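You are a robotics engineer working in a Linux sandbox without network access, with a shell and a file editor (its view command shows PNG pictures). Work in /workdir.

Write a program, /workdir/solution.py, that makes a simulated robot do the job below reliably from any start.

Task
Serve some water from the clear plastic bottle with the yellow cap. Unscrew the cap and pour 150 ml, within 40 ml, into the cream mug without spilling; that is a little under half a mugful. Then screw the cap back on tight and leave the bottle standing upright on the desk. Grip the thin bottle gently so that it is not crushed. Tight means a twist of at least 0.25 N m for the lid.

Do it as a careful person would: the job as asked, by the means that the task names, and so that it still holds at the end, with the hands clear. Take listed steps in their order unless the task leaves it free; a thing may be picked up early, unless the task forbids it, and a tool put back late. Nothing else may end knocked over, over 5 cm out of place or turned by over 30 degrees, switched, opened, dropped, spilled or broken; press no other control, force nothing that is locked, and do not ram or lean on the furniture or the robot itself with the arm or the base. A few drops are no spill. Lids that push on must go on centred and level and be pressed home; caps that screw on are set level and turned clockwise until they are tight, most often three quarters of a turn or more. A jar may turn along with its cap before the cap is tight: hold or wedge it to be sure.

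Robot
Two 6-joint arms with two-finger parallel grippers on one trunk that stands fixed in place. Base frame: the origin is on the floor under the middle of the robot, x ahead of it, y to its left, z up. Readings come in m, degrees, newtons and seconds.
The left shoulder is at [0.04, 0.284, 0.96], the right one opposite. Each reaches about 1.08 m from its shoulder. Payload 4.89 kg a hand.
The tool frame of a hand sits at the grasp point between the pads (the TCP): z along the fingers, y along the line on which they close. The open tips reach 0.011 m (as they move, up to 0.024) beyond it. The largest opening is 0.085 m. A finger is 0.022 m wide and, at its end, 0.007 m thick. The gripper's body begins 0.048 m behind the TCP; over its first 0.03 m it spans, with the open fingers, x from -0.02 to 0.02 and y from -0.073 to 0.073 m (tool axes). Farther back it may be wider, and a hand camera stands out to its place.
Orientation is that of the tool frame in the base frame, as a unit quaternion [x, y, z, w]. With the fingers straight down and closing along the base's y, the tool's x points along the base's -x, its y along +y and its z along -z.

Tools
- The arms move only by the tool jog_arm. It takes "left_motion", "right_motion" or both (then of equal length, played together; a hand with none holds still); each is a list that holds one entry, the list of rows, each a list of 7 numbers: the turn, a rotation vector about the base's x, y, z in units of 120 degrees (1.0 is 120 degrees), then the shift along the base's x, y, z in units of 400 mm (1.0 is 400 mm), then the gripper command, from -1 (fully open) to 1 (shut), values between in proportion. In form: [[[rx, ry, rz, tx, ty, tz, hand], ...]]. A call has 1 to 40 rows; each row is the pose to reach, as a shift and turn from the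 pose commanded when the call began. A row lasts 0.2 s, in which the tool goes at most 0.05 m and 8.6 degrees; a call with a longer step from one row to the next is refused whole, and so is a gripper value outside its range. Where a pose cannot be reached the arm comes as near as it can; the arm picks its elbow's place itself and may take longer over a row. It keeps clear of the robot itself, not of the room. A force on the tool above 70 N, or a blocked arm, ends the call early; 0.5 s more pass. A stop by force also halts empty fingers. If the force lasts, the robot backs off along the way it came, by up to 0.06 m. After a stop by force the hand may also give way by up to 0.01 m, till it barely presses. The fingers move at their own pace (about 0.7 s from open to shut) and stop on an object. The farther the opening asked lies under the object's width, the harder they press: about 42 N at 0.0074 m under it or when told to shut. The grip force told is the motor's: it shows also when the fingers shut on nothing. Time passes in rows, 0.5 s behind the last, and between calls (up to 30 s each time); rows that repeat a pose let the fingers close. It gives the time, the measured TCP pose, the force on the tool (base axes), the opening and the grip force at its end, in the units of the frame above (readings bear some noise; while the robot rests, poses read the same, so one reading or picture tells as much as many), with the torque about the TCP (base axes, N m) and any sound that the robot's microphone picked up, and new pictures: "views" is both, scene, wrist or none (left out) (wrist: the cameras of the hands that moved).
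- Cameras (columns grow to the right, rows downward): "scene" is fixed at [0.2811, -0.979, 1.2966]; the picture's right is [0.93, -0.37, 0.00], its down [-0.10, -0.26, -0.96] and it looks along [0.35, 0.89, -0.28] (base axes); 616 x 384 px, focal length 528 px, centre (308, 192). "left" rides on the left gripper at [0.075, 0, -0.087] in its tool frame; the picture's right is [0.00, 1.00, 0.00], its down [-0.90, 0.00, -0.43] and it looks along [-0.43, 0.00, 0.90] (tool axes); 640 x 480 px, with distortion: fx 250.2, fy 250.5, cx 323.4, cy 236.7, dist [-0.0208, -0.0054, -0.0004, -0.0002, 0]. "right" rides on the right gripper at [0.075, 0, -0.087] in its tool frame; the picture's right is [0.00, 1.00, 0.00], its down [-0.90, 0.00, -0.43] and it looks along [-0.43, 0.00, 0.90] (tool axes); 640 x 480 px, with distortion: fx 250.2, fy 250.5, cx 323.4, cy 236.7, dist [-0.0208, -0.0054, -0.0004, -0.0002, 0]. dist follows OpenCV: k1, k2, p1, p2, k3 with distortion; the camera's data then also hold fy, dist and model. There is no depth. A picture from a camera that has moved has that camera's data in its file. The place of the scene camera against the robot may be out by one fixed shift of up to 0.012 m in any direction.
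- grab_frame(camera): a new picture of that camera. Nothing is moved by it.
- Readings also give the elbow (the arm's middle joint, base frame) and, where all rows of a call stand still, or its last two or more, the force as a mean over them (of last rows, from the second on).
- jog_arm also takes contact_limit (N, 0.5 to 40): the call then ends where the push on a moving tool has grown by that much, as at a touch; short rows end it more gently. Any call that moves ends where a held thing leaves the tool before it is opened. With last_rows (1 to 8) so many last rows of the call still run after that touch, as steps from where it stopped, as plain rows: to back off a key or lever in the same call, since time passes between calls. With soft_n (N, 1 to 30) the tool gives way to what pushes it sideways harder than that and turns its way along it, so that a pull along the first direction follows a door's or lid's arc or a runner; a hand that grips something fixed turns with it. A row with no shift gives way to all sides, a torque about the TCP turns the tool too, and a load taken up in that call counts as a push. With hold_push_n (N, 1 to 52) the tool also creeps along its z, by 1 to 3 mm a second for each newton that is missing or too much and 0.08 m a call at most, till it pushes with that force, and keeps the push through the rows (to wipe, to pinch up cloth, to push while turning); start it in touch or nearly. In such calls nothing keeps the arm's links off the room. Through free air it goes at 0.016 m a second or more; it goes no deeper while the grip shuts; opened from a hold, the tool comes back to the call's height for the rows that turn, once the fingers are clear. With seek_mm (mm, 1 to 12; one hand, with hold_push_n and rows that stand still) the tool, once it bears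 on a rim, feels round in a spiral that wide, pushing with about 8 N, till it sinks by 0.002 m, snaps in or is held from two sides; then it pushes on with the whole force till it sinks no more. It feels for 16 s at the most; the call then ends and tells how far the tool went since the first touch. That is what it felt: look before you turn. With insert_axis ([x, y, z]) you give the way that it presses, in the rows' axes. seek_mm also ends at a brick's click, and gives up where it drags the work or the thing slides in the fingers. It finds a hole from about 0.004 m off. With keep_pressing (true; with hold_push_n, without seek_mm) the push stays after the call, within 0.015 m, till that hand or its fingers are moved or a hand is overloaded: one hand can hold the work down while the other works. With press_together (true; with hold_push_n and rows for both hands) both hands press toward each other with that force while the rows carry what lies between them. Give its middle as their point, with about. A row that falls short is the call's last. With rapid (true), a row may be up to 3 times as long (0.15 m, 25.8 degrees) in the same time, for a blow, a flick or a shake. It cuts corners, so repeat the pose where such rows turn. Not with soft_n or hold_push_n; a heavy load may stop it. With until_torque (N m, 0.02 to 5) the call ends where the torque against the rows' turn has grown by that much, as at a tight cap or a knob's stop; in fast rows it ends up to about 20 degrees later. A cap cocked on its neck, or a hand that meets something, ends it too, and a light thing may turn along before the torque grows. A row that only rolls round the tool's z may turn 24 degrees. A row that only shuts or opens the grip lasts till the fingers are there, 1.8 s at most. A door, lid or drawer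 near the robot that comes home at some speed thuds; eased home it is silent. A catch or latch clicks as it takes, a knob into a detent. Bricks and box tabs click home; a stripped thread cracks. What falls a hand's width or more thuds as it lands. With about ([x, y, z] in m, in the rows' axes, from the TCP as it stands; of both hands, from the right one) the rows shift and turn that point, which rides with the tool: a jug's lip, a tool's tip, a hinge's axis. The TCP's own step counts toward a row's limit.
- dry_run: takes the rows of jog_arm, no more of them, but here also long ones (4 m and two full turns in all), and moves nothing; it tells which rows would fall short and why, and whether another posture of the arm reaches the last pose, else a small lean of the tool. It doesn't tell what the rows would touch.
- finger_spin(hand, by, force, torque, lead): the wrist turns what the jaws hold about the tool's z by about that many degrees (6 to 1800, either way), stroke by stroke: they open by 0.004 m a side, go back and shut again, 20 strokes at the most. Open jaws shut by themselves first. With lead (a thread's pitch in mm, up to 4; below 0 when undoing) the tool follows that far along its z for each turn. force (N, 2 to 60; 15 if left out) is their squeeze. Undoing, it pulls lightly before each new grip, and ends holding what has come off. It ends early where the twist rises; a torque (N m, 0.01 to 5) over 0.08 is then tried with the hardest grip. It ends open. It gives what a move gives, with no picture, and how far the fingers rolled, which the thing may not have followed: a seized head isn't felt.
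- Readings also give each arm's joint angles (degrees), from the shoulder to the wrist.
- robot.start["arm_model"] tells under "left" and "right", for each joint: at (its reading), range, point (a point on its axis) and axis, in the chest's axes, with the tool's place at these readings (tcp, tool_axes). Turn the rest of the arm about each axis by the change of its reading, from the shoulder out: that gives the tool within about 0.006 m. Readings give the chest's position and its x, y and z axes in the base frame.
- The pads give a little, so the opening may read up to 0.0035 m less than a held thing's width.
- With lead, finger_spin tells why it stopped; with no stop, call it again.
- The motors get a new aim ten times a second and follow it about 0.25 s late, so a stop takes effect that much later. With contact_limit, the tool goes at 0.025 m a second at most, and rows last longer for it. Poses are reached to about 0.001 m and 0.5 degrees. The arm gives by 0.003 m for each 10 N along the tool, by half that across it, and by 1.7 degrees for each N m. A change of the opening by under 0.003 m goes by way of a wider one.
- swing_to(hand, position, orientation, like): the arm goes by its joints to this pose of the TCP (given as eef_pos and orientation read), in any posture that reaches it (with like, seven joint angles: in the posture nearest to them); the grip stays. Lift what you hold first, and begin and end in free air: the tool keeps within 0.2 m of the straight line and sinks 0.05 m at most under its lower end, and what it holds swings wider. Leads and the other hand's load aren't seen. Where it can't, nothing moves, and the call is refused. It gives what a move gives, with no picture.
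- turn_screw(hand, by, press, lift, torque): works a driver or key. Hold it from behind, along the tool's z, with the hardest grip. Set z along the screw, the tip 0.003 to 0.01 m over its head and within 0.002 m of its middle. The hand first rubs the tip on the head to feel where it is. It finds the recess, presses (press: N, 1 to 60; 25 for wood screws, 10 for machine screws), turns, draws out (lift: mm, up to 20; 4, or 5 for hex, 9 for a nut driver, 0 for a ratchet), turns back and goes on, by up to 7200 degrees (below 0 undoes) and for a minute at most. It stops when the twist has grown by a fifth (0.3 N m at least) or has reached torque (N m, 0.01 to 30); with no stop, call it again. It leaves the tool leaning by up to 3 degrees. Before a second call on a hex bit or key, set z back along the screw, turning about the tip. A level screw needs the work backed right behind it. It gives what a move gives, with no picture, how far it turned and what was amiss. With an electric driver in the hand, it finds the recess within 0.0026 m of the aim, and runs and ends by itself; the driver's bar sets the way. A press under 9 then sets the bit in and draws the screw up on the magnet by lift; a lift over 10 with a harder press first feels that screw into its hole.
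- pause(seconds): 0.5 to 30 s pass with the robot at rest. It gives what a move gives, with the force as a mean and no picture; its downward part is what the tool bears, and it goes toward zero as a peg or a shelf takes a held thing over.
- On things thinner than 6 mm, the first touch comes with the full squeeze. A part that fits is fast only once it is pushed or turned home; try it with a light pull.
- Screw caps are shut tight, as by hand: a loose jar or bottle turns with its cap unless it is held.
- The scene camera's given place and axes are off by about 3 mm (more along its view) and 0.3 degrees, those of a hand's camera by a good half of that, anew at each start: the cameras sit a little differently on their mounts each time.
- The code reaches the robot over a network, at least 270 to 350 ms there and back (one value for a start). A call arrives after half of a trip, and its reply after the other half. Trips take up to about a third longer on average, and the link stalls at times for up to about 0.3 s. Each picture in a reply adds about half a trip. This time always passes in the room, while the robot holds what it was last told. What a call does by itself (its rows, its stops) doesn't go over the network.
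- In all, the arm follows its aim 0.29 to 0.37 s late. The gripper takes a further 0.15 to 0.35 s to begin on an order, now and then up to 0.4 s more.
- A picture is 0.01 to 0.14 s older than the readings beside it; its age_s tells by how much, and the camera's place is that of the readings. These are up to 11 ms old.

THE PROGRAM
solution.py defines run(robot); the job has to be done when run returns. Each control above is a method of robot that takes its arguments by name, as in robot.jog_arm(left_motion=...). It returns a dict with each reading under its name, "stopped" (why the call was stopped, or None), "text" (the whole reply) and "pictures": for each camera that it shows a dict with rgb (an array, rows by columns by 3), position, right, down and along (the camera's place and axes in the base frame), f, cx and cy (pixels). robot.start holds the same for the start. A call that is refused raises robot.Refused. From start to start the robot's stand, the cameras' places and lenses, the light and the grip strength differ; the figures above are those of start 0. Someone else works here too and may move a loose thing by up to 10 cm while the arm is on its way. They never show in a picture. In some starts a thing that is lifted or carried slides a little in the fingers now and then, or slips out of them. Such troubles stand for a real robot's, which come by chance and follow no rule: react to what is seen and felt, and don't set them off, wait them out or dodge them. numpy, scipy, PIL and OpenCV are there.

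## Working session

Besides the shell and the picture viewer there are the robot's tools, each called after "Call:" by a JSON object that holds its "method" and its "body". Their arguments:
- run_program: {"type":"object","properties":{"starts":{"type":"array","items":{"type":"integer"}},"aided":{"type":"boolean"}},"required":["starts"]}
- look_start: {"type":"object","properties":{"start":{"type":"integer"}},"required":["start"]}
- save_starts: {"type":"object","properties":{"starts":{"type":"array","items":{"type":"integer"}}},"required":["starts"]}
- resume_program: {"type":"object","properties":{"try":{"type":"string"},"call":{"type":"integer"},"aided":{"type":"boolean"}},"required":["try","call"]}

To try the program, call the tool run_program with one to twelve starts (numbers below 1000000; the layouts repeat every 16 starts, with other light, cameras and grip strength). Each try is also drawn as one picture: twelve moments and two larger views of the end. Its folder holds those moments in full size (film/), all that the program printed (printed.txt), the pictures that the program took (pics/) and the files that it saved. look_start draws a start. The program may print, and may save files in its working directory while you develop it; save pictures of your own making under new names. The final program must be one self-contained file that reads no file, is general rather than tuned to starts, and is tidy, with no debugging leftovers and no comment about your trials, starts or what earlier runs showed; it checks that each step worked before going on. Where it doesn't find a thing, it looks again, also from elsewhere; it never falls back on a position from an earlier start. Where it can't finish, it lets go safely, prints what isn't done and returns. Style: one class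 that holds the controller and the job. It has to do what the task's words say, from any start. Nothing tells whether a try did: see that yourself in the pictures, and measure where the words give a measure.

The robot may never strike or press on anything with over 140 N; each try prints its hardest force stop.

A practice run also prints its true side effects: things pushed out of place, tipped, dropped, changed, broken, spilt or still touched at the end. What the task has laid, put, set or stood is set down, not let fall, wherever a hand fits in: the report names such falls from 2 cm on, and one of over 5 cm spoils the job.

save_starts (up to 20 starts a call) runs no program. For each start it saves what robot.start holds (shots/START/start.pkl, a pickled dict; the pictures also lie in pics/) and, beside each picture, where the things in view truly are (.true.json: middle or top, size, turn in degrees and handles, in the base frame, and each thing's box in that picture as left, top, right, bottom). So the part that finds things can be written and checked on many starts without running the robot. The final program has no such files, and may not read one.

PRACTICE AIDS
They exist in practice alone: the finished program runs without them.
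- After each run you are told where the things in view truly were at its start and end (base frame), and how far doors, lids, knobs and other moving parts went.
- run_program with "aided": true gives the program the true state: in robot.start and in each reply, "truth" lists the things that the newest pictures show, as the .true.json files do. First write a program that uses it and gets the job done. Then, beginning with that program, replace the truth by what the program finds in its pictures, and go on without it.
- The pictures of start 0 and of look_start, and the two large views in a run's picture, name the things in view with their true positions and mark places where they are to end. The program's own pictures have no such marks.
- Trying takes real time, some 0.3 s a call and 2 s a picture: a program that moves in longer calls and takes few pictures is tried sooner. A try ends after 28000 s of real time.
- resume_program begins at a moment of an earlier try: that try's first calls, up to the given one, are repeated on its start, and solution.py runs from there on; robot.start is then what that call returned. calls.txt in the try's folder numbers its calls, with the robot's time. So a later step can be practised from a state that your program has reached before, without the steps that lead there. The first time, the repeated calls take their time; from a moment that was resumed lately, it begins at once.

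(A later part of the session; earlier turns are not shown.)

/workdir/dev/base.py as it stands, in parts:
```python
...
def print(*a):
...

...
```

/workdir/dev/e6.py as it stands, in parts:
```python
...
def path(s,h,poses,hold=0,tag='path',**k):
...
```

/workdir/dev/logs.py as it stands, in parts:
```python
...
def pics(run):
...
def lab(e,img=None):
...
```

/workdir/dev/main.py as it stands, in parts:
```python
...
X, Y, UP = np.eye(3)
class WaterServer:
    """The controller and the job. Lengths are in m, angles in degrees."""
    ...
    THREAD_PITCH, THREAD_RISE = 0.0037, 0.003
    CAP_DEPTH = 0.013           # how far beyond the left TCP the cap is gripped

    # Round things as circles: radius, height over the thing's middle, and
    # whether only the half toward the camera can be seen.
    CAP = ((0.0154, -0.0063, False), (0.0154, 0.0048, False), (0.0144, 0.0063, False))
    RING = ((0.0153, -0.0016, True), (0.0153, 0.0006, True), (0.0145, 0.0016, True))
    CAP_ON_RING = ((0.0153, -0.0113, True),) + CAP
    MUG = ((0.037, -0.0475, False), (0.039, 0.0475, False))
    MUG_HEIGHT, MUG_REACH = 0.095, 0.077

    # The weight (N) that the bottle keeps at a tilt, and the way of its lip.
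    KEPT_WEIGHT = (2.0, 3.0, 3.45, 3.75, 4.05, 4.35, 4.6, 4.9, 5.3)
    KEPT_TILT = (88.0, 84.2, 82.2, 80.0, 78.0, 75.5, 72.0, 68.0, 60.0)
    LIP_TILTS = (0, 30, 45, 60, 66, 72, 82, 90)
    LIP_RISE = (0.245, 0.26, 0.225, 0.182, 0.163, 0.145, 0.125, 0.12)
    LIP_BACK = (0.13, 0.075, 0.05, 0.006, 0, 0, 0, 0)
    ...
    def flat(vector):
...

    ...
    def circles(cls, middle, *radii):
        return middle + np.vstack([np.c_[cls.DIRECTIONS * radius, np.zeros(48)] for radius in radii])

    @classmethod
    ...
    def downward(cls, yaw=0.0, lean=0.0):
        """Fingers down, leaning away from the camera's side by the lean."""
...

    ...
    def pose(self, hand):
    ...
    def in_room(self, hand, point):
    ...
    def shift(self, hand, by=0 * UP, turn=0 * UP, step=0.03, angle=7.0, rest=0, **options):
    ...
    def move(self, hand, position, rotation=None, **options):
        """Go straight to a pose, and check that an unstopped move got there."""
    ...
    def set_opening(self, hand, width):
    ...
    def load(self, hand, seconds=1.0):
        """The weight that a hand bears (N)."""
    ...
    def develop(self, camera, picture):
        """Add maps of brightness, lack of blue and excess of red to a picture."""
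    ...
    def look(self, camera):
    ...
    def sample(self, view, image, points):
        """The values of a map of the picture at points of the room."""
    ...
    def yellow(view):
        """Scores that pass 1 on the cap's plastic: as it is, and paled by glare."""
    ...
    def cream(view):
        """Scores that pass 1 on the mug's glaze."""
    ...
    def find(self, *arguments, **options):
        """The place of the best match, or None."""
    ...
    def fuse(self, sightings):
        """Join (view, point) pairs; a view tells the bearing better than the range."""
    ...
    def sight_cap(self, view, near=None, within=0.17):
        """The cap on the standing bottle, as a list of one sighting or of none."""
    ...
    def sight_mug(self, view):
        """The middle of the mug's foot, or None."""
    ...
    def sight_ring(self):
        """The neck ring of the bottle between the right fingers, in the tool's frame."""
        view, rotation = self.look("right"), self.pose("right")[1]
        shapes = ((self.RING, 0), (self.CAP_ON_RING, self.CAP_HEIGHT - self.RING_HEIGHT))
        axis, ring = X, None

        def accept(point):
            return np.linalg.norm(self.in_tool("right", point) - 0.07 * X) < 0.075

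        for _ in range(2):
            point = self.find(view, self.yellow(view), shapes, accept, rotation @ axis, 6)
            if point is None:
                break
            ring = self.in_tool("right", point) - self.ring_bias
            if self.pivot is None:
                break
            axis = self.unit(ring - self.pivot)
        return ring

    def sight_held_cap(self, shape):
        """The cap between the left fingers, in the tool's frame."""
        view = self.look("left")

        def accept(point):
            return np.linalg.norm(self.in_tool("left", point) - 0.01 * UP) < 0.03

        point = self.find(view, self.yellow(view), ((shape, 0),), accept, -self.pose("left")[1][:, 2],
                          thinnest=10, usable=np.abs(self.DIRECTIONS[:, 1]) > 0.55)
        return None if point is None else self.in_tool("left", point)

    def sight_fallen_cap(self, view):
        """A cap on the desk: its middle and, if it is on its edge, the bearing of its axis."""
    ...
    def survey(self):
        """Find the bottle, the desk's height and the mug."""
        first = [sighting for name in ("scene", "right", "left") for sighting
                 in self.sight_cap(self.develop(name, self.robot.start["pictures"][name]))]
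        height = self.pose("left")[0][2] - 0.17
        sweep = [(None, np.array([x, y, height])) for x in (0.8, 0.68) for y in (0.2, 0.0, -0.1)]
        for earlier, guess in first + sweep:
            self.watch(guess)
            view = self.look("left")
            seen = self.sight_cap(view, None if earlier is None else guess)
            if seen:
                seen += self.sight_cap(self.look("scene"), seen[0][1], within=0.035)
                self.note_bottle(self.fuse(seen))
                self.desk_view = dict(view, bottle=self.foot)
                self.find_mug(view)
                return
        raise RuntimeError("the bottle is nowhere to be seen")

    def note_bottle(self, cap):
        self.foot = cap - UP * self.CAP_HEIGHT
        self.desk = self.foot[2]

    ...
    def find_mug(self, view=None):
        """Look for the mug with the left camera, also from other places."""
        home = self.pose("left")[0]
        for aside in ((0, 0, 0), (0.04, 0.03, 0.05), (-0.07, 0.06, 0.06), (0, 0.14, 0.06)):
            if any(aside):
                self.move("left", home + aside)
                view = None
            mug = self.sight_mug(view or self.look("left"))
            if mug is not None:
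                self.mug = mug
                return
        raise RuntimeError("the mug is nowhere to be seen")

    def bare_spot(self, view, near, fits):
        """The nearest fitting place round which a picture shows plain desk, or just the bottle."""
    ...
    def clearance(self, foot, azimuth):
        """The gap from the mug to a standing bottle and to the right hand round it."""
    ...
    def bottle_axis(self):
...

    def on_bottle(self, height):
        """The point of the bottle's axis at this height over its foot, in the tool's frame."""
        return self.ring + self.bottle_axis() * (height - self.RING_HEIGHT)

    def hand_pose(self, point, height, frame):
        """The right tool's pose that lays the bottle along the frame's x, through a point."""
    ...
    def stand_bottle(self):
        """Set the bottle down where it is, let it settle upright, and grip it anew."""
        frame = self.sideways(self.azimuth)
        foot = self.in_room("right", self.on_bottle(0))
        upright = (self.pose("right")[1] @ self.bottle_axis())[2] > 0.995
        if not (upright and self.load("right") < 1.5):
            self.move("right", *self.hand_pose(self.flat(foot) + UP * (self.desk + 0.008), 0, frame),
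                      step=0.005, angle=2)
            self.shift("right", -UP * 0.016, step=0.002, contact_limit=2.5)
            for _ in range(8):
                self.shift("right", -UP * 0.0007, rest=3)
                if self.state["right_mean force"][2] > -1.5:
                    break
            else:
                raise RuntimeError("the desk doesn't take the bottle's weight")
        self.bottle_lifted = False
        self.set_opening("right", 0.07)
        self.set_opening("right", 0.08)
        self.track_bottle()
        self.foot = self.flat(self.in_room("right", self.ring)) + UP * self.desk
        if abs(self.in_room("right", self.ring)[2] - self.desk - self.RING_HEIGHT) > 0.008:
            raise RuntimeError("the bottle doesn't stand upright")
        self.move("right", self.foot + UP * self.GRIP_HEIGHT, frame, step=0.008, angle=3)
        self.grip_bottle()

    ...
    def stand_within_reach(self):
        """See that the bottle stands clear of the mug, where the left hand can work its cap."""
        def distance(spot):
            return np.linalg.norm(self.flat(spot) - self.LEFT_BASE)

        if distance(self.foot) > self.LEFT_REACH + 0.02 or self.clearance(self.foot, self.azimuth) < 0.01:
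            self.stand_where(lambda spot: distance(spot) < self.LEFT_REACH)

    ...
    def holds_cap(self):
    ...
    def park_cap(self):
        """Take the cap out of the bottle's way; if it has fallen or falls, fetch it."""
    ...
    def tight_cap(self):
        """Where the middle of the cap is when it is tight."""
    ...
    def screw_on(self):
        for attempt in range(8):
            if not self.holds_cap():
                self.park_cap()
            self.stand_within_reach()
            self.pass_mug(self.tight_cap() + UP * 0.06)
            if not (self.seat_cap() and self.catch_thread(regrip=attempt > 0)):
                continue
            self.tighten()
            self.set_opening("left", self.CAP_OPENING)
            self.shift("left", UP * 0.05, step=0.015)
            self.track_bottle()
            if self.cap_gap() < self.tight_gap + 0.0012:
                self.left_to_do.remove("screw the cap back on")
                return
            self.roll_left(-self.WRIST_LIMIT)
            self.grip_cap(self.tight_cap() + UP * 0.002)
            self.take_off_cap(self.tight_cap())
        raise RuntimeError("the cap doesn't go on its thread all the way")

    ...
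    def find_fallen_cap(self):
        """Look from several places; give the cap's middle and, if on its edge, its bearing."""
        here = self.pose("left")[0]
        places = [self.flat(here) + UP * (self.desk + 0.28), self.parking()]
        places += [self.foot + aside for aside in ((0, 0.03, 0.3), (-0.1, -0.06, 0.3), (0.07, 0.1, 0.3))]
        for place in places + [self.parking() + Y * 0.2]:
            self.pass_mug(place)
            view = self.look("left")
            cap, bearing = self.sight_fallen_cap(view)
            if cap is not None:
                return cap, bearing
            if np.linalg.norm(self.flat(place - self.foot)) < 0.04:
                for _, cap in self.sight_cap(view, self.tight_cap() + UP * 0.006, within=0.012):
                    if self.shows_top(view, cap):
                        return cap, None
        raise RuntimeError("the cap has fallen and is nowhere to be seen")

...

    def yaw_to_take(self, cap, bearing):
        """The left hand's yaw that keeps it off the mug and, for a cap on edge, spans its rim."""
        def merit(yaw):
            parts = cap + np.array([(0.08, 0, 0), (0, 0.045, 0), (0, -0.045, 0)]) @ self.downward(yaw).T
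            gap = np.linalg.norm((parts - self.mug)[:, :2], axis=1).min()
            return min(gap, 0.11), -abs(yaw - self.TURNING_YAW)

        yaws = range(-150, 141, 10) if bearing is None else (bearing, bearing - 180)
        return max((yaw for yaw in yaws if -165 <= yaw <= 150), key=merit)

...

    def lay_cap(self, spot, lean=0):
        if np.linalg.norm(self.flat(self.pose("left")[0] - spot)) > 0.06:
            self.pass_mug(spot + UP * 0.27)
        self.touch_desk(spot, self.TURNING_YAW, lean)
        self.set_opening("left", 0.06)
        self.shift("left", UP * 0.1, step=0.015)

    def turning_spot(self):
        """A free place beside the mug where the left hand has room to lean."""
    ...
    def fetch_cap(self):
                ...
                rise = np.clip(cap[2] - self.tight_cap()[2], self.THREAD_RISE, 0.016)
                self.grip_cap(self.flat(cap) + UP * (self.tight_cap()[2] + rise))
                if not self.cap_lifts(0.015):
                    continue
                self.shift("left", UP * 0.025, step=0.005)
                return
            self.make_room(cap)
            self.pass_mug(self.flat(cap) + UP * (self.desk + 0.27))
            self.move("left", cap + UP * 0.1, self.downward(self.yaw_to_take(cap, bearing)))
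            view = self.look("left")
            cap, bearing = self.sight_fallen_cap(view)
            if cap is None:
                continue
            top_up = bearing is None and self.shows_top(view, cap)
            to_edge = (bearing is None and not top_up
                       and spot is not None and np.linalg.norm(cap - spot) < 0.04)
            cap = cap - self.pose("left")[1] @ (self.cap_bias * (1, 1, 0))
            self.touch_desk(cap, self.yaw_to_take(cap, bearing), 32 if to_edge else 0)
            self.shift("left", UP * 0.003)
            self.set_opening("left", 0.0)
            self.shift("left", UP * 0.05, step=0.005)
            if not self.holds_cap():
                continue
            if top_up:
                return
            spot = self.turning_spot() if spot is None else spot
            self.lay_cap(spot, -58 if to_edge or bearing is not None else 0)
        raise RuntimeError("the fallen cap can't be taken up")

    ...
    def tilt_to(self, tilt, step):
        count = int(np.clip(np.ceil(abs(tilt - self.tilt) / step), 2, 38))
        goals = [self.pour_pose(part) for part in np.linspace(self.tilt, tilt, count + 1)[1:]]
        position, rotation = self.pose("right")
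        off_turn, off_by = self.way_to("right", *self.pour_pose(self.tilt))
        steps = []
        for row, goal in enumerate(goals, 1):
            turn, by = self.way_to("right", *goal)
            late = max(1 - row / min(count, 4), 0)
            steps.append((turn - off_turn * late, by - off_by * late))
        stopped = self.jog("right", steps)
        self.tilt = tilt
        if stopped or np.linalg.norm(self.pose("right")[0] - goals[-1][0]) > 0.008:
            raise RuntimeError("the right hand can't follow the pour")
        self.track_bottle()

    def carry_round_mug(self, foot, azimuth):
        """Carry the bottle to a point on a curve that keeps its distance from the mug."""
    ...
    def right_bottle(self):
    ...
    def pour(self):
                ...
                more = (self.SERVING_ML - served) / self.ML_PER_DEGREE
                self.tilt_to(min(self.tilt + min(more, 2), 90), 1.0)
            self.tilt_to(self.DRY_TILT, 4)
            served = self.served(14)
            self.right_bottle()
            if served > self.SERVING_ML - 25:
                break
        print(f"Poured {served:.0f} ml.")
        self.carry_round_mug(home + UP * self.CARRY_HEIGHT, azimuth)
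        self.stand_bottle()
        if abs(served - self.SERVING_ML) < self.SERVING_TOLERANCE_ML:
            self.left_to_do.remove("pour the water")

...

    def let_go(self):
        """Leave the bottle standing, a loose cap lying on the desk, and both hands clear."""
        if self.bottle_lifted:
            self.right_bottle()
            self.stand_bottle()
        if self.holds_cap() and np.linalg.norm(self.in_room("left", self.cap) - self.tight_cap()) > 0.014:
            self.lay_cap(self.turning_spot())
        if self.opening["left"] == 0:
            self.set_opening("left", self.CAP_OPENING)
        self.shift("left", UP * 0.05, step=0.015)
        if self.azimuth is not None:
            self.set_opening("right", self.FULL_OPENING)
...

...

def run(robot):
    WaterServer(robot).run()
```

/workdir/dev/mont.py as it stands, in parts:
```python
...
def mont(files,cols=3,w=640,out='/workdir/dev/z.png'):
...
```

```bash
cd /workdir; cp dev/main.py dev/main_v3.py; cat dev/ev_ring.py | head -20; ls shots | wc -l; cat > dev/t_way.py <<'E'
import sys;sys.path.insert(0,'/workdir/dev')
from logs import *
import main,pickle,glob
from scipy.spatial.transform import Rotation
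W=main.WaterServer
class R: pass
def srv(run):
    r=R();r.start=pickle.load(open(f'/workdir/runs/{run}/start.pkl','rb'));return W(r)
def foot(yaw):
    xs=np.arange(-0.032,0.1,0.004);ys=np.arange(-0.068,0.069,0.004)
    P=np.array([(x,y,0) for x in xs for y in ys if np.hypot(x,y)>0.024 and (x<0.03 or abs(y)<0.025)])
    return P@W.downward(yaw).T
ims=[]
for run in ['026_start26','026_start27','026_start25']:
    w=srv(run);w.desk=0.75
    for e in pics(run):
        if e['cam']!='left' or 'fetch_cap' not in e['tag'] or e['i']>100: continue
        w.state=e['st'];v=w.develop('left',e['pic'])
        cap,b=w.sight_fallen_cap(v)
        if cap is None: continue
        cr=w.cream(v)
        out=[(y,[round(float(np.mean(w.sample(v,c,w.flat(cap)+0.75*main.UP+foot(y))>1)),3) for c in cr]) for y in range(-150,141,30)]
        print(run,e['i'],cap.round(3),round(e['st']['left_eef_pos'][2],3),' '.join(f"{y}:{a[0]}/{a[1]}" for y,a in out))
        m=lab(e);m[cr[1]>1]=(m[cr[1]>1]*0.5+(127,0,127)).astype(np.uint8);ims.append(m)
mont(ims[:9],3,480)
E
python3 dev/t_way.py
```

```text
from ov import *
import importlib,os
from multiprocessing import Pool
def startof(run):
    return int(run.split('start')[1])
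def srv(run):
    s=startof(run);f=f'/workdir/runs/{run}/start.pkl'
    if os.path.exists(f): st=pickle.load(open(f,'rb'))
    else: st=pickle.load(open(f'/workdir/shots/{s}/start.pkl','rb'))
    return WaterServer(types.SimpleNamespace(start=st))
def one(run):
    w=srv(run);out=[]
    for e in pics(run):
        if 'sight_ring' not in e['tag']: continue
        w.state.update(e['st']);T={t['name']:np.array(t['centre']) for t in e['truth'] or []}
        if 'water bottle' not in T: continue
        v=w.develop(e['cam'],e['pic']);w.look=lambda c:v
        true=w.in_tool('right',T['water bottle'])+X*0.0938
        capon='lid' in T and np.linalg.norm(w.in_tool('right',T['lid'])-true)<0.02
        r,rec=spy(w,lambda:w.sight_ring())
16
026_start26 59 [0.687 0.123 0.756] 1.029 -150:0.277/0.268 -120:0.245/0.224 -90:0.139/0.12 -60:0.166/0.152 -30:0.12/0.105 0:0.037/0.027 30:0.01/0.007 60:0.051/0.043 90:0.129/0.117 120:0.164/0.152
026_start26 82 [0.689 0.122 0.756] 0.857 -150:0.191/0.178 -120:0.323/0.311 -90:0.317/0.297 -60:0.206/0.19 -30:0.235/0.229 0:0.211/0.2 30:0.115/0.106 60:0.048/0.04 90:0.076/0.072 120:0.166/0.158
026_start26 93 [0.676 0.102 0.756] 1.029 -150:0.268/0.242 -120:0.36/0.353 -90:0.314/0.286 -60:0.208/0.185 -30:0.256/0.247 0:0.187/0.17 30:0.097/0.081 60:0.061/0.057 90:0.117/0.106 120:0.203/0.19
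026_start26 96 [0.679 0.1   0.756] 0.856 -150:0.084/0.076 -120:0.202/0.194 -90:0.23/0.223 -60:0.093/0.079 -30:0.143/0.139 0:0.146/0.143 30:0.061/0.054 60:0.006/0.004 90:0.021/0.019 120:0.078/0.076
026_start27 58 [0.668 0.151 0.756] 1.03 -150:0.275/0.257 -120:0.157/0.141 -90:0.182/0.173 -60:0.16/0.151 -30:0.079/0.067 0:0.003/0.001 30:0.034/0.028 60:0.117/0.111 90:0.188/0.178 120:0.16/0.148
026_start27 79 [0.668 0.15  0.756] 0.855 -150:0.253/0.242 -120:0.115/0.102 -90:0.106/0.096 -60:0.136/0.127 -30:0.076/0.067 0:0.001/0.001 30:0.0/0.0 60:0.04/0.037 90:0.12/0.108 120:0.135/0.123
026_start25 62 [0.649 0.351 0.756] 1.032 -150:0.0/0.0 -120:0.0/0.0 -90:0.0/0.0 -60:0.0/0.0 -30:0.0/0.0 0:0.0/0.0 30:0.0/0.0 60:0.0/0.0 90:0.0/0.0 120:0.021/0.018
026_start25 65 [0.65  0.352 0.756] 0.858 -150:0.0/0.0 -120:0.0/0.0 -90:0.0/0.0 -60:0.0/0.0 -30:0.0/0.0 0:0.0/0.0 30:0.0/0.0 60:0.0/0.0 90:0.0/0.0 120:0.015/0.013
026_start25 84 [0.714 0.538 0.756] 1.03 -150:0.0/0.0 -120:0.0/0.0 -90:0.0/0.0 -60:0.0/0.0 -30:0.0/0.0 0:0.0/0.0 30:0.0/0.0 60:0.0/0.0 90:0.0/0.0 120:0.0/0.0
026_start25 87 [0.713 0.54  0.757] 0.857 -150:0.0/0.0 -120:0.0/0.0 -90:0.0/0.0 -60:0.0/0.0 -30:0.0/0.0 0:0.0/0.0 30:0.0/0.0 60:0.0/0.0 90:0.0/0.0 120:0.0/0.0
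```

View /workdir/dev/z.png

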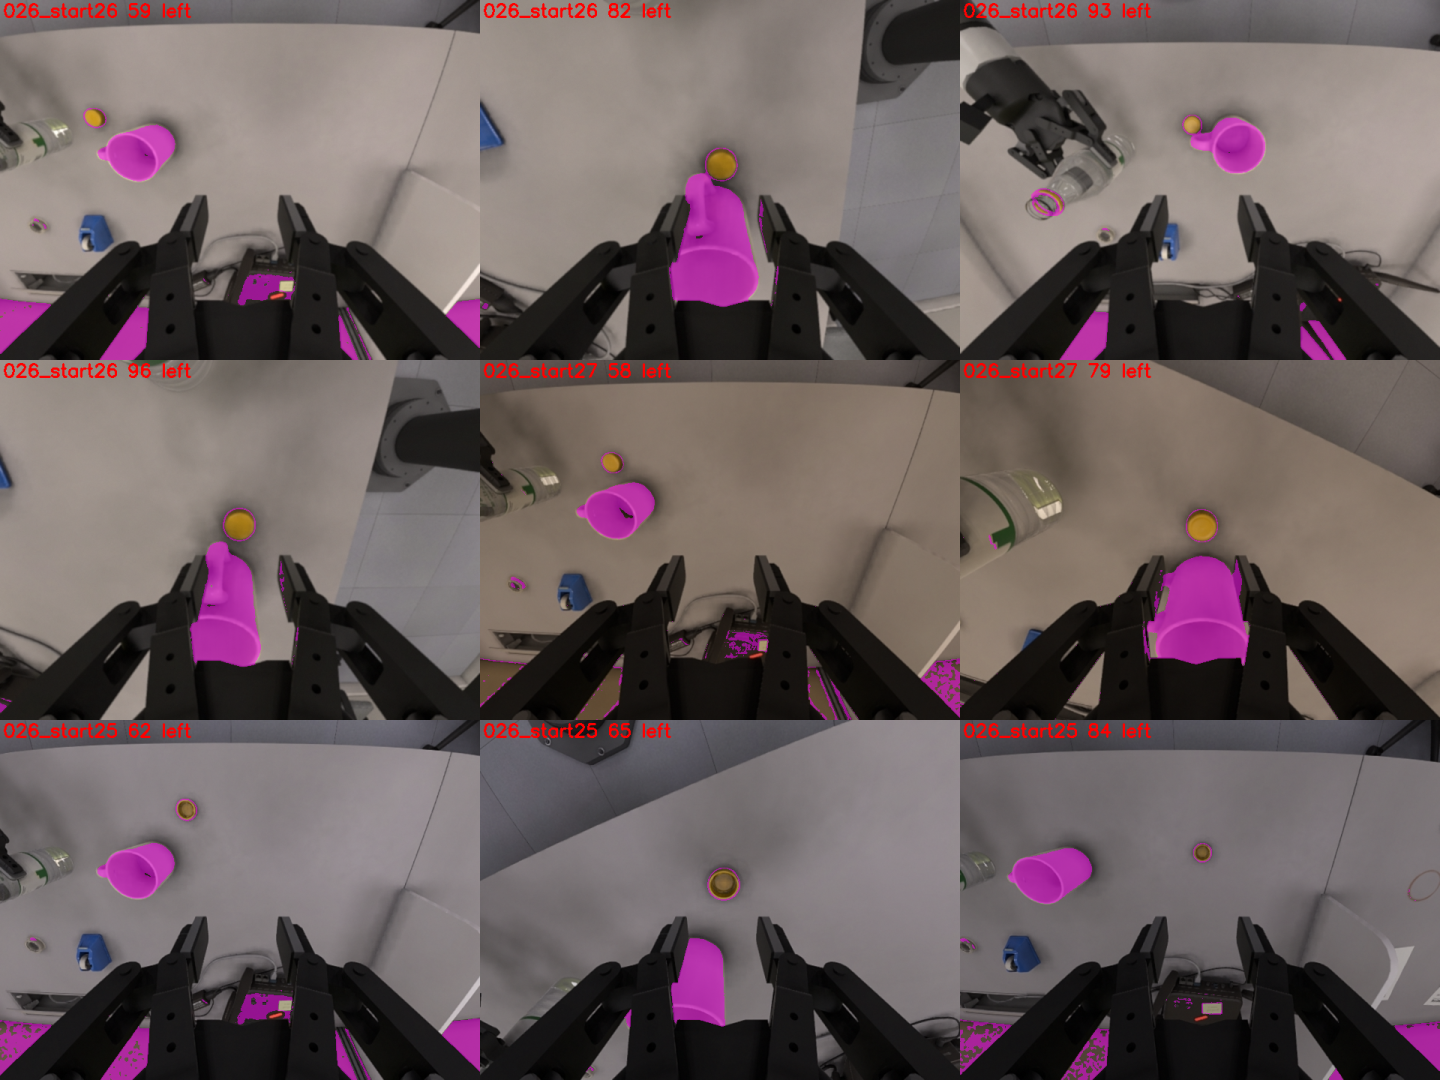

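```bash
cd /workdir; python3 - <<'E'
s=open('dev/main.py').read()
def rep(a,b,n=1):
    global s
    assert s.count(a)==n,(s.count(a),a)
    s=s.replace(a,b)
rep('''    MUG = ((0.037''','''    NECK = ((RING, 0), (CAP_ON_RING, CAP_HEIGHT - RING_HEIGHT))
    MUG = ((0.037''')
rep('''        shapes = ((self.RING, 0), (self.CAP_ON_RING, self.CAP_HEIGHT - self.RING_HEIGHT))
        axis, ring = X, None
''','''        axis, ring = X, None
''')
rep("self.find(view, self.yellow(view), shapes, accept, rotation @ axis, 6)","self.find(view, self.yellow(view), self.NECK, accept, rotation @ axis, 6)")
rep('''        self.note_bottle(self.fuse(seen))
        mug = self.sight_mug(left_view)
        self.mug = self.mug if mug is None else mug
''','''        self.note_bottle(self.fuse(seen))
        self.note_mug(left_view)

    def note_mug(self, view):
        """Update the mug's place from a picture; tell whether it shows there."""
        mug = self.sight_mug(view)
        self.mug = self.mug if mug is None else mug
        return mug is not None
''')
rep('''            mug = self.sight_mug(view or self.look("left"))
            if mug is not None:
                self.mug = mug
                return
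''','''            if self.note_mug(view or self.look("left")):
                return
''')
a=s.index('    def yaw_to_take(');b=s.index('    def lay_cap(')
s=s[:a]+'''    def mug_in_way(self, view, cap, yaw):
        """The share that the mug takes of the desk under the left hand, were it at the cap."""
        spots = np.array([(x, y, 0) for x in np.arange(-0.028, 0.1, 0.004)
                          for y in np.arange(-0.064, 0.065, 0.004)
                          if np.hypot(x, y) > 0.024 and (x < 0.026 or abs(y) < 0.025)])
        spots = self.flat(cap) + UP * self.desk + spots @ self.downward(yaw).T
        return np.mean(self.sample(view, self.cream(view)[1], spots) > 1)

    def yaw_to_take(self, view, cap, bearing):
        """The left hand's yaw that keeps it off the mug and, for a cap on edge, spans its rim."""
        def merit(yaw):
            parts = np.array([(0.08, 0, 0), (0, 0.045, 0), (0, -0.045, 0)]) @ self.downward(yaw).T
            gap = np.linalg.norm((cap + parts - self.mug)[:, :2], axis=1).min()
            return (-round(self.mug_in_way(view, cap, yaw), 2), min(gap, 0.11),
                    -abs(yaw - self.TURNING_YAW))

        yaws = range(-150, 141, 10) if bearing is None else (bearing, bearing - 180)
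        return max((yaw for yaw in yaws if -165 <= yaw <= 150), key=merit)

    def touch_desk(self, point, yaw, lean):
        """Lower the left fingertips' lowest corner over a point; tell whether it met the desk."""
        rotation = self.downward(yaw, lean)
        corner = rotation @ (0.011 * np.sign(lean), 0, self.FINGERTIP)
        position = self.flat(point) + UP * self.desk - corner
        self.move("left", position + UP * 0.09, rotation)
        if not self.move("left", position + UP * 0.02, step=0.005, contact_limit=3):
            self.shift("left", -UP * 0.03, step=0.002, contact_limit=3)
        return self.pose("left")[0][2] < position[2] + 0.007

'''+s[b:]
rep('''            self.move("left", cap + UP * 0.1, self.downward(self.yaw_to_take(cap, bearing)))
            view = self.look("left")
            cap, bearing = self.sight_fallen_cap(view)
            if cap is None:
                continue
''','''            view = self.look("left")
            self.note_mug(view)
            yaw = self.yaw_to_take(view, cap, bearing)
            self.move("left", cap + UP * 0.12, self.downward(yaw))
            view = self.look("left")
            cap, bearing = self.sight_fallen_cap(view)
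            yaw = yaw if bearing is None else self.yaw_to_take(view, cap, bearing)
            if cap is None or self.mug_in_way(view, cap, yaw) > 0.005:
                continue
''')
rep('''            self.touch_desk(cap, self.yaw_to_take(cap, bearing), 32 if to_edge else 0)
            self.shift("left", UP * 0.003)
            self.set_opening("left", 0.0)
''','''            if self.touch_desk(cap, yaw, 32 if to_edge else 0):
                self.shift("left", UP * 0.003)
                self.set_opening("left", 0.0)
''')
rep('''        for attempt in range(8):
            if not self.holds_cap():
                self.park_cap()
''','''        for attempt in range(8):
            if attempt % 3 == 2 and self.holds_cap():
                self.lay_cap(self.turning_spot())   # to take it up with a fresh, level grip
            if not self.holds_cap():
                self.park_cap()
''')
rep('''        position, rotation = self.pose("right")
        off_turn, off_by''','''        off_turn, off_by''')
rep('''> 0.008:
            raise RuntimeError("the right hand can't follow the pour")''','''> 0.008:
            self.tilt = np.degrees(np.arccos(self.uprightness()))
            raise RuntimeError("the right hand can't follow the pour")''')
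rep('''    def on_bottle(self, height):''','''    def uprightness(self):
        """The cosine of the held bottle's tilt."""
        return min((self.pose("right")[1] @ self.bottle_axis())[2], 1.0)

    def on_bottle(self, height):''')
rep('''        upright = (self.pose("right")[1] @ self.bottle_axis())[2] > 0.995
        if not (upright and self.load("right") < 1.5):
            self.move("right", *self.hand_pose(self.flat(foot) + UP * (self.desk + 0.008), 0, frame),
                      step=0.005, angle=2)
''','''        if not (self.uprightness() > 0.995 and self.load("right") < 1.5):
            above = self.flat(foot) + UP * (self.desk + 0.008)
            self.move("right", *self.hand_pose(above, 0, frame), step=0.005, angle=2)
''')
rep('''        self.carry_round_mug(home + UP * self.CARRY_HEIGHT, azimuth)
''','''        if self.clearance(home, azimuth) < 0.005:
            home = self.bare_spot(self.desk_view, home,
                                  lambda spot: self.clearance(spot, azimuth) > 0.03)
        self.carry_round_mug(home + UP * self.CARRY_HEIGHT, azimuth)
''')
a=s.index('    def let_go(');b=s.index('\n\ndef run(robot)')
s=s[:a]+'''    def put_bottle_down(self):
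        if self.bottle_lifted:
            self.right_bottle()
            self.stand_bottle()

    def clear_left(self):
        """Lay a loose cap on the desk, and take the left hand up."""
        if self.holds_cap():
            if np.linalg.norm(self.in_room("left", self.cap) - self.tight_cap()) > 0.014:
                self.lay_cap(self.turning_spot())
        if self.opening["left"] == 0:
            self.set_opening("left", self.CAP_OPENING)
        self.shift("left", UP * 0.05, step=0.015)

    def clear_right(self):
        """Draw the right hand back from the bottle, and see that the bottle stands."""
        if self.azimuth is None or (self.bottle_lifted and self.load("right") > 1.5):
            return
        self.set_opening("right", self.FULL_OPENING)
        self.shift("right", -self.pose("right")[1][:, 2] * 0.12, step=0.02)

        def accept(ring):
            return np.linalg.norm(ring - self.foot - UP * self.RING_HEIGHT) < 0.03

        for view in map(self.look, ("right", "left")):
            if self.find(view, self.yellow(view), self.NECK, accept) is not None:
                self.left_to_do.remove("leave the bottle standing")
                return

    def try_steps(self, *steps):
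        try:
            for step in steps:
                step()
        except (RuntimeError, self.robot.Refused) as trouble:
            print(f"Stopping: {trouble}.")

    def run(self):
        self.try_steps(self.survey, self.take_bottle, self.stand_within_reach,
                       self.unscrew, self.pour, self.screw_on)
        for step in (self.put_bottle_down, self.clear_left, self.clear_right):
            self.try_steps(step)
        print("Not done: " + ", ".join(self.left_to_do) + "." if self.left_to_do else "Done.")
'''+s[b:]
rep('''        return middle + np.vstack([np.c_[cls.DIRECTIONS * radius, np.zeros(48)] for radius in radii])
''','''        spokes = np.pad(cls.DIRECTIONS, ((0, 0), (0, 1)))
        return middle + np.vstack([spokes * radius for radius in radii])
''')
rep('''        point = self.find(view, self.yellow(view), ((shape, 0),), accept, -self.pose("left")[1][:, 2],
                          thinnest=10, usable=np.abs(self.DIRECTIONS[:, 1]) > 0.55)
''','''        axis = -self.pose("left")[1][:, 2]
        point = self.find(view, self.yellow(view), ((shape, 0),), accept, axis,
                          thinnest=10, usable=np.abs(self.DIRECTIONS[:, 1]) > 0.55)
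''')
rep('''        if distance(self.foot) > self.LEFT_REACH + 0.02 or self.clearance(self.foot, self.azimuth) < 0.01:
''','''        if (distance(self.foot) > self.LEFT_REACH + 0.02
                or self.clearance(self.foot, self.azimuth) < 0.01):
''')
rep('''        places += [self.foot + aside for aside in ((0, 0.03, 0.3), (-0.1, -0.06, 0.3), (0.07, 0.1, 0.3))]
''','''        places += [self.foot + (x, y, 0.3) for x, y in ((0, 0.03), (-0.1, -0.06), (0.07, 0.1))]
''')
open('dev/main.py','w').write(s)
E
awk 'length>100{print FILENAME": "FNR": "length}' dev/main.py; python3 -m pyflakes dev/main.py 2>&1 | head; ls shots
```

```text
python3.13: No module named pyflakes
0
1
10
11
12
13
14
15
2
3
4
5
6
7
8
9
```

Call:
{"method": "save_starts", "body": {"starts": [500,501,502,503,504,505,506,507,508,509,510,511,512,513,514,515,516,517,518,519]}}

```text
shots/500: start.pkl, pics/000_scene.true.json, pics/000_right.true.json, pics/000_left.true.json
shots/501: start.pkl, pics/000_scene.true.json, pics/000_right.true.json, pics/000_left.true.json
shots/502: start.pkl, pics/000_scene.true.json, pics/000_right.true.json, pics/000_left.true.json
shots/503: start.pkl, pics/000_scene.true.json, pics/000_right.true.json, pics/000_left.true.json
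shots/504: start.pkl, pics/000_scene.true.json, pics/000_right.true.json, pics/000_left.true.json
shots/505: start.pkl, pics/000_scene.true.json, pics/000_right.true.json, pics/000_left.true.json
shots/506: start.pkl, pics/000_scene.true.json, pics/000_right.true.json, pics/000_left.true.json
shots/507: start.pkl, pics/000_scene.true.json, pics/000_right.true.json, pics/000_left.true.json
shots/508: start.pkl, pics/000_scene.true.json, pics/000_right.true.json, pics/000_left.true.json
shots/509: start.pkl, pics/000_scene.true.json, pics/000_right.true.json, pics/000_left.true.json
shots/510: start.pkl, pics/000_scene.true.json, pics/000_right.true.json, pics/000_left.true.json
shots/511: start.pkl, pics/000_scene.true.json, pics/000_right.true.json, pics/000_left.true.json
shots/512: start.pkl, pics/000_scene.true.json, pics/000_right.true.json, pics/000_left.true.json
shots/513: start.pkl, pics/000_scene.true.json, pics/000_right.true.json, pics/000_left.true.json
shots/514: start.pkl, pics/000_scene.true.json, pics/000_right.true.json, pics/000_left.true.json
shots/515: start.pkl, pics/000_scene.true.json, pics/000_right.true.json, pics/000_left.true.json
shots/516: start.pkl, pics/000_scene.true.json, pics/000_right.true.json, pics/000_left.true.json
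shots/517: start.pkl, pics/000_scene.true.json, pics/000_right.true.json, pics/000_left.true.json
shots/518: start.pkl, pics/000_scene.true.json, pics/000_right.true.json, pics/000_left.true.json
shots/519: start.pkl, pics/000_scene.true.json, pics/000_right.true.json, pics/000_left.true.json
```

```bash
cd /workdir; cat > dev/t_first.py <<'E'
import sys,glob,pickle,json,types,numpy as np
sys.path.insert(0,'/workdir/dev')
from main import *
from multiprocessing import Pool
def one(s):
    st=pickle.load(open(f'/workdir/shots/{s}/start.pkl','rb'));w=WaterServer(types.SimpleNamespace(start=st))
    T=json.load(open(f'/workdir/shots/{s}/pics/000_scene.true.json'))
    T=T if isinstance(T,list) else T.get('things') or T.get('truth') or list(T.values())[0]
    T={t['name']:t for t in T}
    lid=np.array(T['lid']['centre']);o=f"{s} lid {lid} mug {T.get('mug',{}).get('centre')} {T.get('mug',{}).get('yaw')} L{np.round(st['left_eef_pos'],2)}"
    for n in('scene','right','left'):
        r=w.sight_cap(w.develop(n,st['pictures'][n]));o+=f" {n[0]}:{((r[0][1]-lid)*1000).round() if r else None}"
    return o
with Pool(4) as p: print('\n'.join(p.map(one,list(range(500,520)))))
E
python3 dev/t_first.py
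```

```text
500 lid [0.8  0.   0.96] mug [0.74, 0.212, 0.797] -90.0 L[0.52 0.22 1.1 ] s:[-40. -50.  31.] r:None l:None
501 lid [ 0.8  -0.05  0.96] mug [0.74, 0.162, 0.797] -90.0 L[0.52 0.21 1.2 ] s:[ 6. 20. 21.] r:[-4.  1. -2.] l:None
502 lid [0.8  0.05 0.96] mug [0.74, 0.262, 0.797] -90.0 L[0.51 0.23 1.15] s:[ 3. -9.  9.] r:[ 0.  3. -3.] l:[ 43. 404. 106.]
503 lid [0.8  0.   0.96] mug [0.74, 0.212, 0.797] -90.0 L[0.51 0.22 1.19] s:[ 4. 10. 12.] r:[-7. -7.  0.] l:None
504 lid [ 0.8  -0.05  0.96] mug [0.74, 0.162, 0.797] -90.0 L[0.57 0.24 1.18] s:[ 0.  6. 13.] r:None l:[-6.  6.  4.]
505 lid [0.8  0.05 0.96] mug [0.74, 0.262, 0.797] -90.0 L[0.6  0.23 1.12] s:[ 0. -7. 15.] r:None l:None
506 lid [0.8  0.   0.96] mug [0.74, 0.212, 0.797] -90.0 L[0.6 0.2 1.1] s:[-3.  3. 12.] r:None l:None
507 lid [ 0.8  -0.05  0.96] mug [0.74, 0.162, 0.797] -90.0 L[0.46 0.11 1.2 ] s:[-0. -6. 14.] r:[-8. -5.  5.] l:[ 2. -4. -3.]
508 lid [0.8  0.   0.96] mug [0.74, 0.212, 0.797] -90.0 L[0.52 0.21 1.14] s:[ 4. 11. 14.] r:[-8. -6.  4.] l:None
509 lid [ 0.8  -0.05  0.96] mug [0.74, 0.162, 0.797] -90.0 L[0.54 0.14 1.14] s:[-19.  11.  22.] r:[ 1.  3. -4.] l:None
510 lid [ 0.8  -0.05  0.96] mug [0.74, 0.162, 0.797] -90.0 L[0.52 0.22 1.2 ] s:[-29. -15.  12.] r:[ 1. -1. -6.] l:None
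511 lid [ 0.8  -0.05  0.96] mug [0.74, 0.162, 0.797] -90.0 L[0.53 0.18 1.18] s:[ 7. 18. 18.] r:None l:None
512 lid [0.8  0.05 0.96] mug [0.74, 0.262, 0.797] -90.0 L[0.55 0.29 1.2 ] s:[  4. -25.  22.] r:[ -7. -10.   5.] l:None
513 lid [0.8  0.   0.96] mug [0.74, 0.212, 0.797] -90.0 L[0.57 0.28 1.13] s:[ 11. -13.   5.] r:None l:[  8.  -9. -10.]
514 lid [ 0.8  -0.05  0.96] mug [0.74, 0.162, 0.797] -90.0 L[0.53 0.17 1.13] s:[ 2. -6.  6.] r:[-7. -7.  4.] l:None
515 lid [0.8  0.05 0.96] mug [0.74, 0.262, 0.797] -90.0 L[0.61 0.3  1.15] s:[ 3. -8.  8.] r:None l:[-9.  5.  6.]
516 lid [0.8  0.   0.96] mug [0.74, 0.212, 0.797] -90.0 L[0.56 0.23 1.13] s:[-6. 15.  7.] r:None l:None
517 lid [ 0.8  -0.05  0.96] mug [0.74, 0.162, 0.797] -90.0 L[0.61 0.27 1.13] s:[ 7. 11. 12.] r:None l:[-9.  5.  5.]
518 lid [0.8  0.05 0.96] mug [0.74, 0.262, 0.797] -90.0 L[0.49 0.26 1.2 ] s:[-17.   9.  22.] r:None l:None
519 lid [0.8  0.   0.96] mug [0.74, 0.212, 0.797] -90.0 L[0.62 0.19 1.1 ] s:[12. 21. 25.] r:None l:None
```

```bash
cd /workdir; bash dev/mk.sh "" && grep -c "TESTCFG=''" solution.py; cat dev/brief.py
```

```text
1
import sys,glob,re,pickle,numpy as np
for d in sorted(sum([glob.glob(f'/workdir/runs/{a}*') for a in sys.argv[1:]],[])):
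    L=open(d+'/dbg.txt').read().split('\n');print('==',d.split('/')[-1],open(d+'/printed.txt').read().replace('\n',' '))
    pour=[];ring=[];cap=[];ev=[];tw=[];last=None;lc=None;gr=[]
    for l in L:
        m=re.search(r'F\[(.*?)\]',l)
        if 'pour/load' in l and m: pour.append(f"{-float(m.group(1).split(',')[2]):.2f}")
        if ' served ' in l: pour.append('<'+l.split('served ')[1].split(' full')[0]+'>')
        m=re.search(r'@(\d+) sight_ring \[(.*?)\] true mid \[(.*?)\]',l)
        if m:
            v=np.array(eval(m.group(2)))
            if last is None or np.abs(v-last).max()>2.5: ring.append(f"@{m.group(1)}{v.round().astype(int).tolist()}")
            last=v
        m=re.search(r'@(\d+) sight_held_cap \[(.*?)\] bias \[(.*?)\] true \[(.*?)\].*tilt (\d+)',l)
        if m:
            v=np.array(eval(m.group(2)))-eval(m.group(3));t=np.array(eval(m.group(4).replace('nan','99')))
            if lc is None or np.abs(t-lc).max()>1.6 or np.abs(v-t)[[0,2]].max()>2.2: cap.append(f"@{m.group(1)} {v[0]:.0f},{v[2]:.0f}(true {t[0]:.0f},{t[2]:.0f} t{m.group(5)})")
            lc=t
        if re.search(r' (sight_\w+) None',l) or 'REFUSED' in l or 'Error' in l: ev.append(l.strip()[:40])
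        if 'STOP' in l and not ('stand_bottle' in l or 'cap_lifts' in l or 'tighten' in l): ev.append(l.split()[0]+l.split()[2].split('/')[-2]+':'+l.split('STOP')[1][:26].split(':')[-1])
        if '/tighten/' in l: tw.append(re.search(r' T(\S+)',l).group(1))
        if 'cap_gap' in l: tw.append('gap'+l.split()[2])
        if 'take_off_cap/shift' in l: tw.append('u'+re.search(r' T(\S+)',l).group(1))
        if 'squeeze/set_op' in l: gr.append(re.search(r' g(\S+)',l).group(1))
    print(' pour',*pour);print(' ring',*ring);print(' cap',*cap);print(' ev',*ev);print(' twist',*tw,'| grip',*gr)
```

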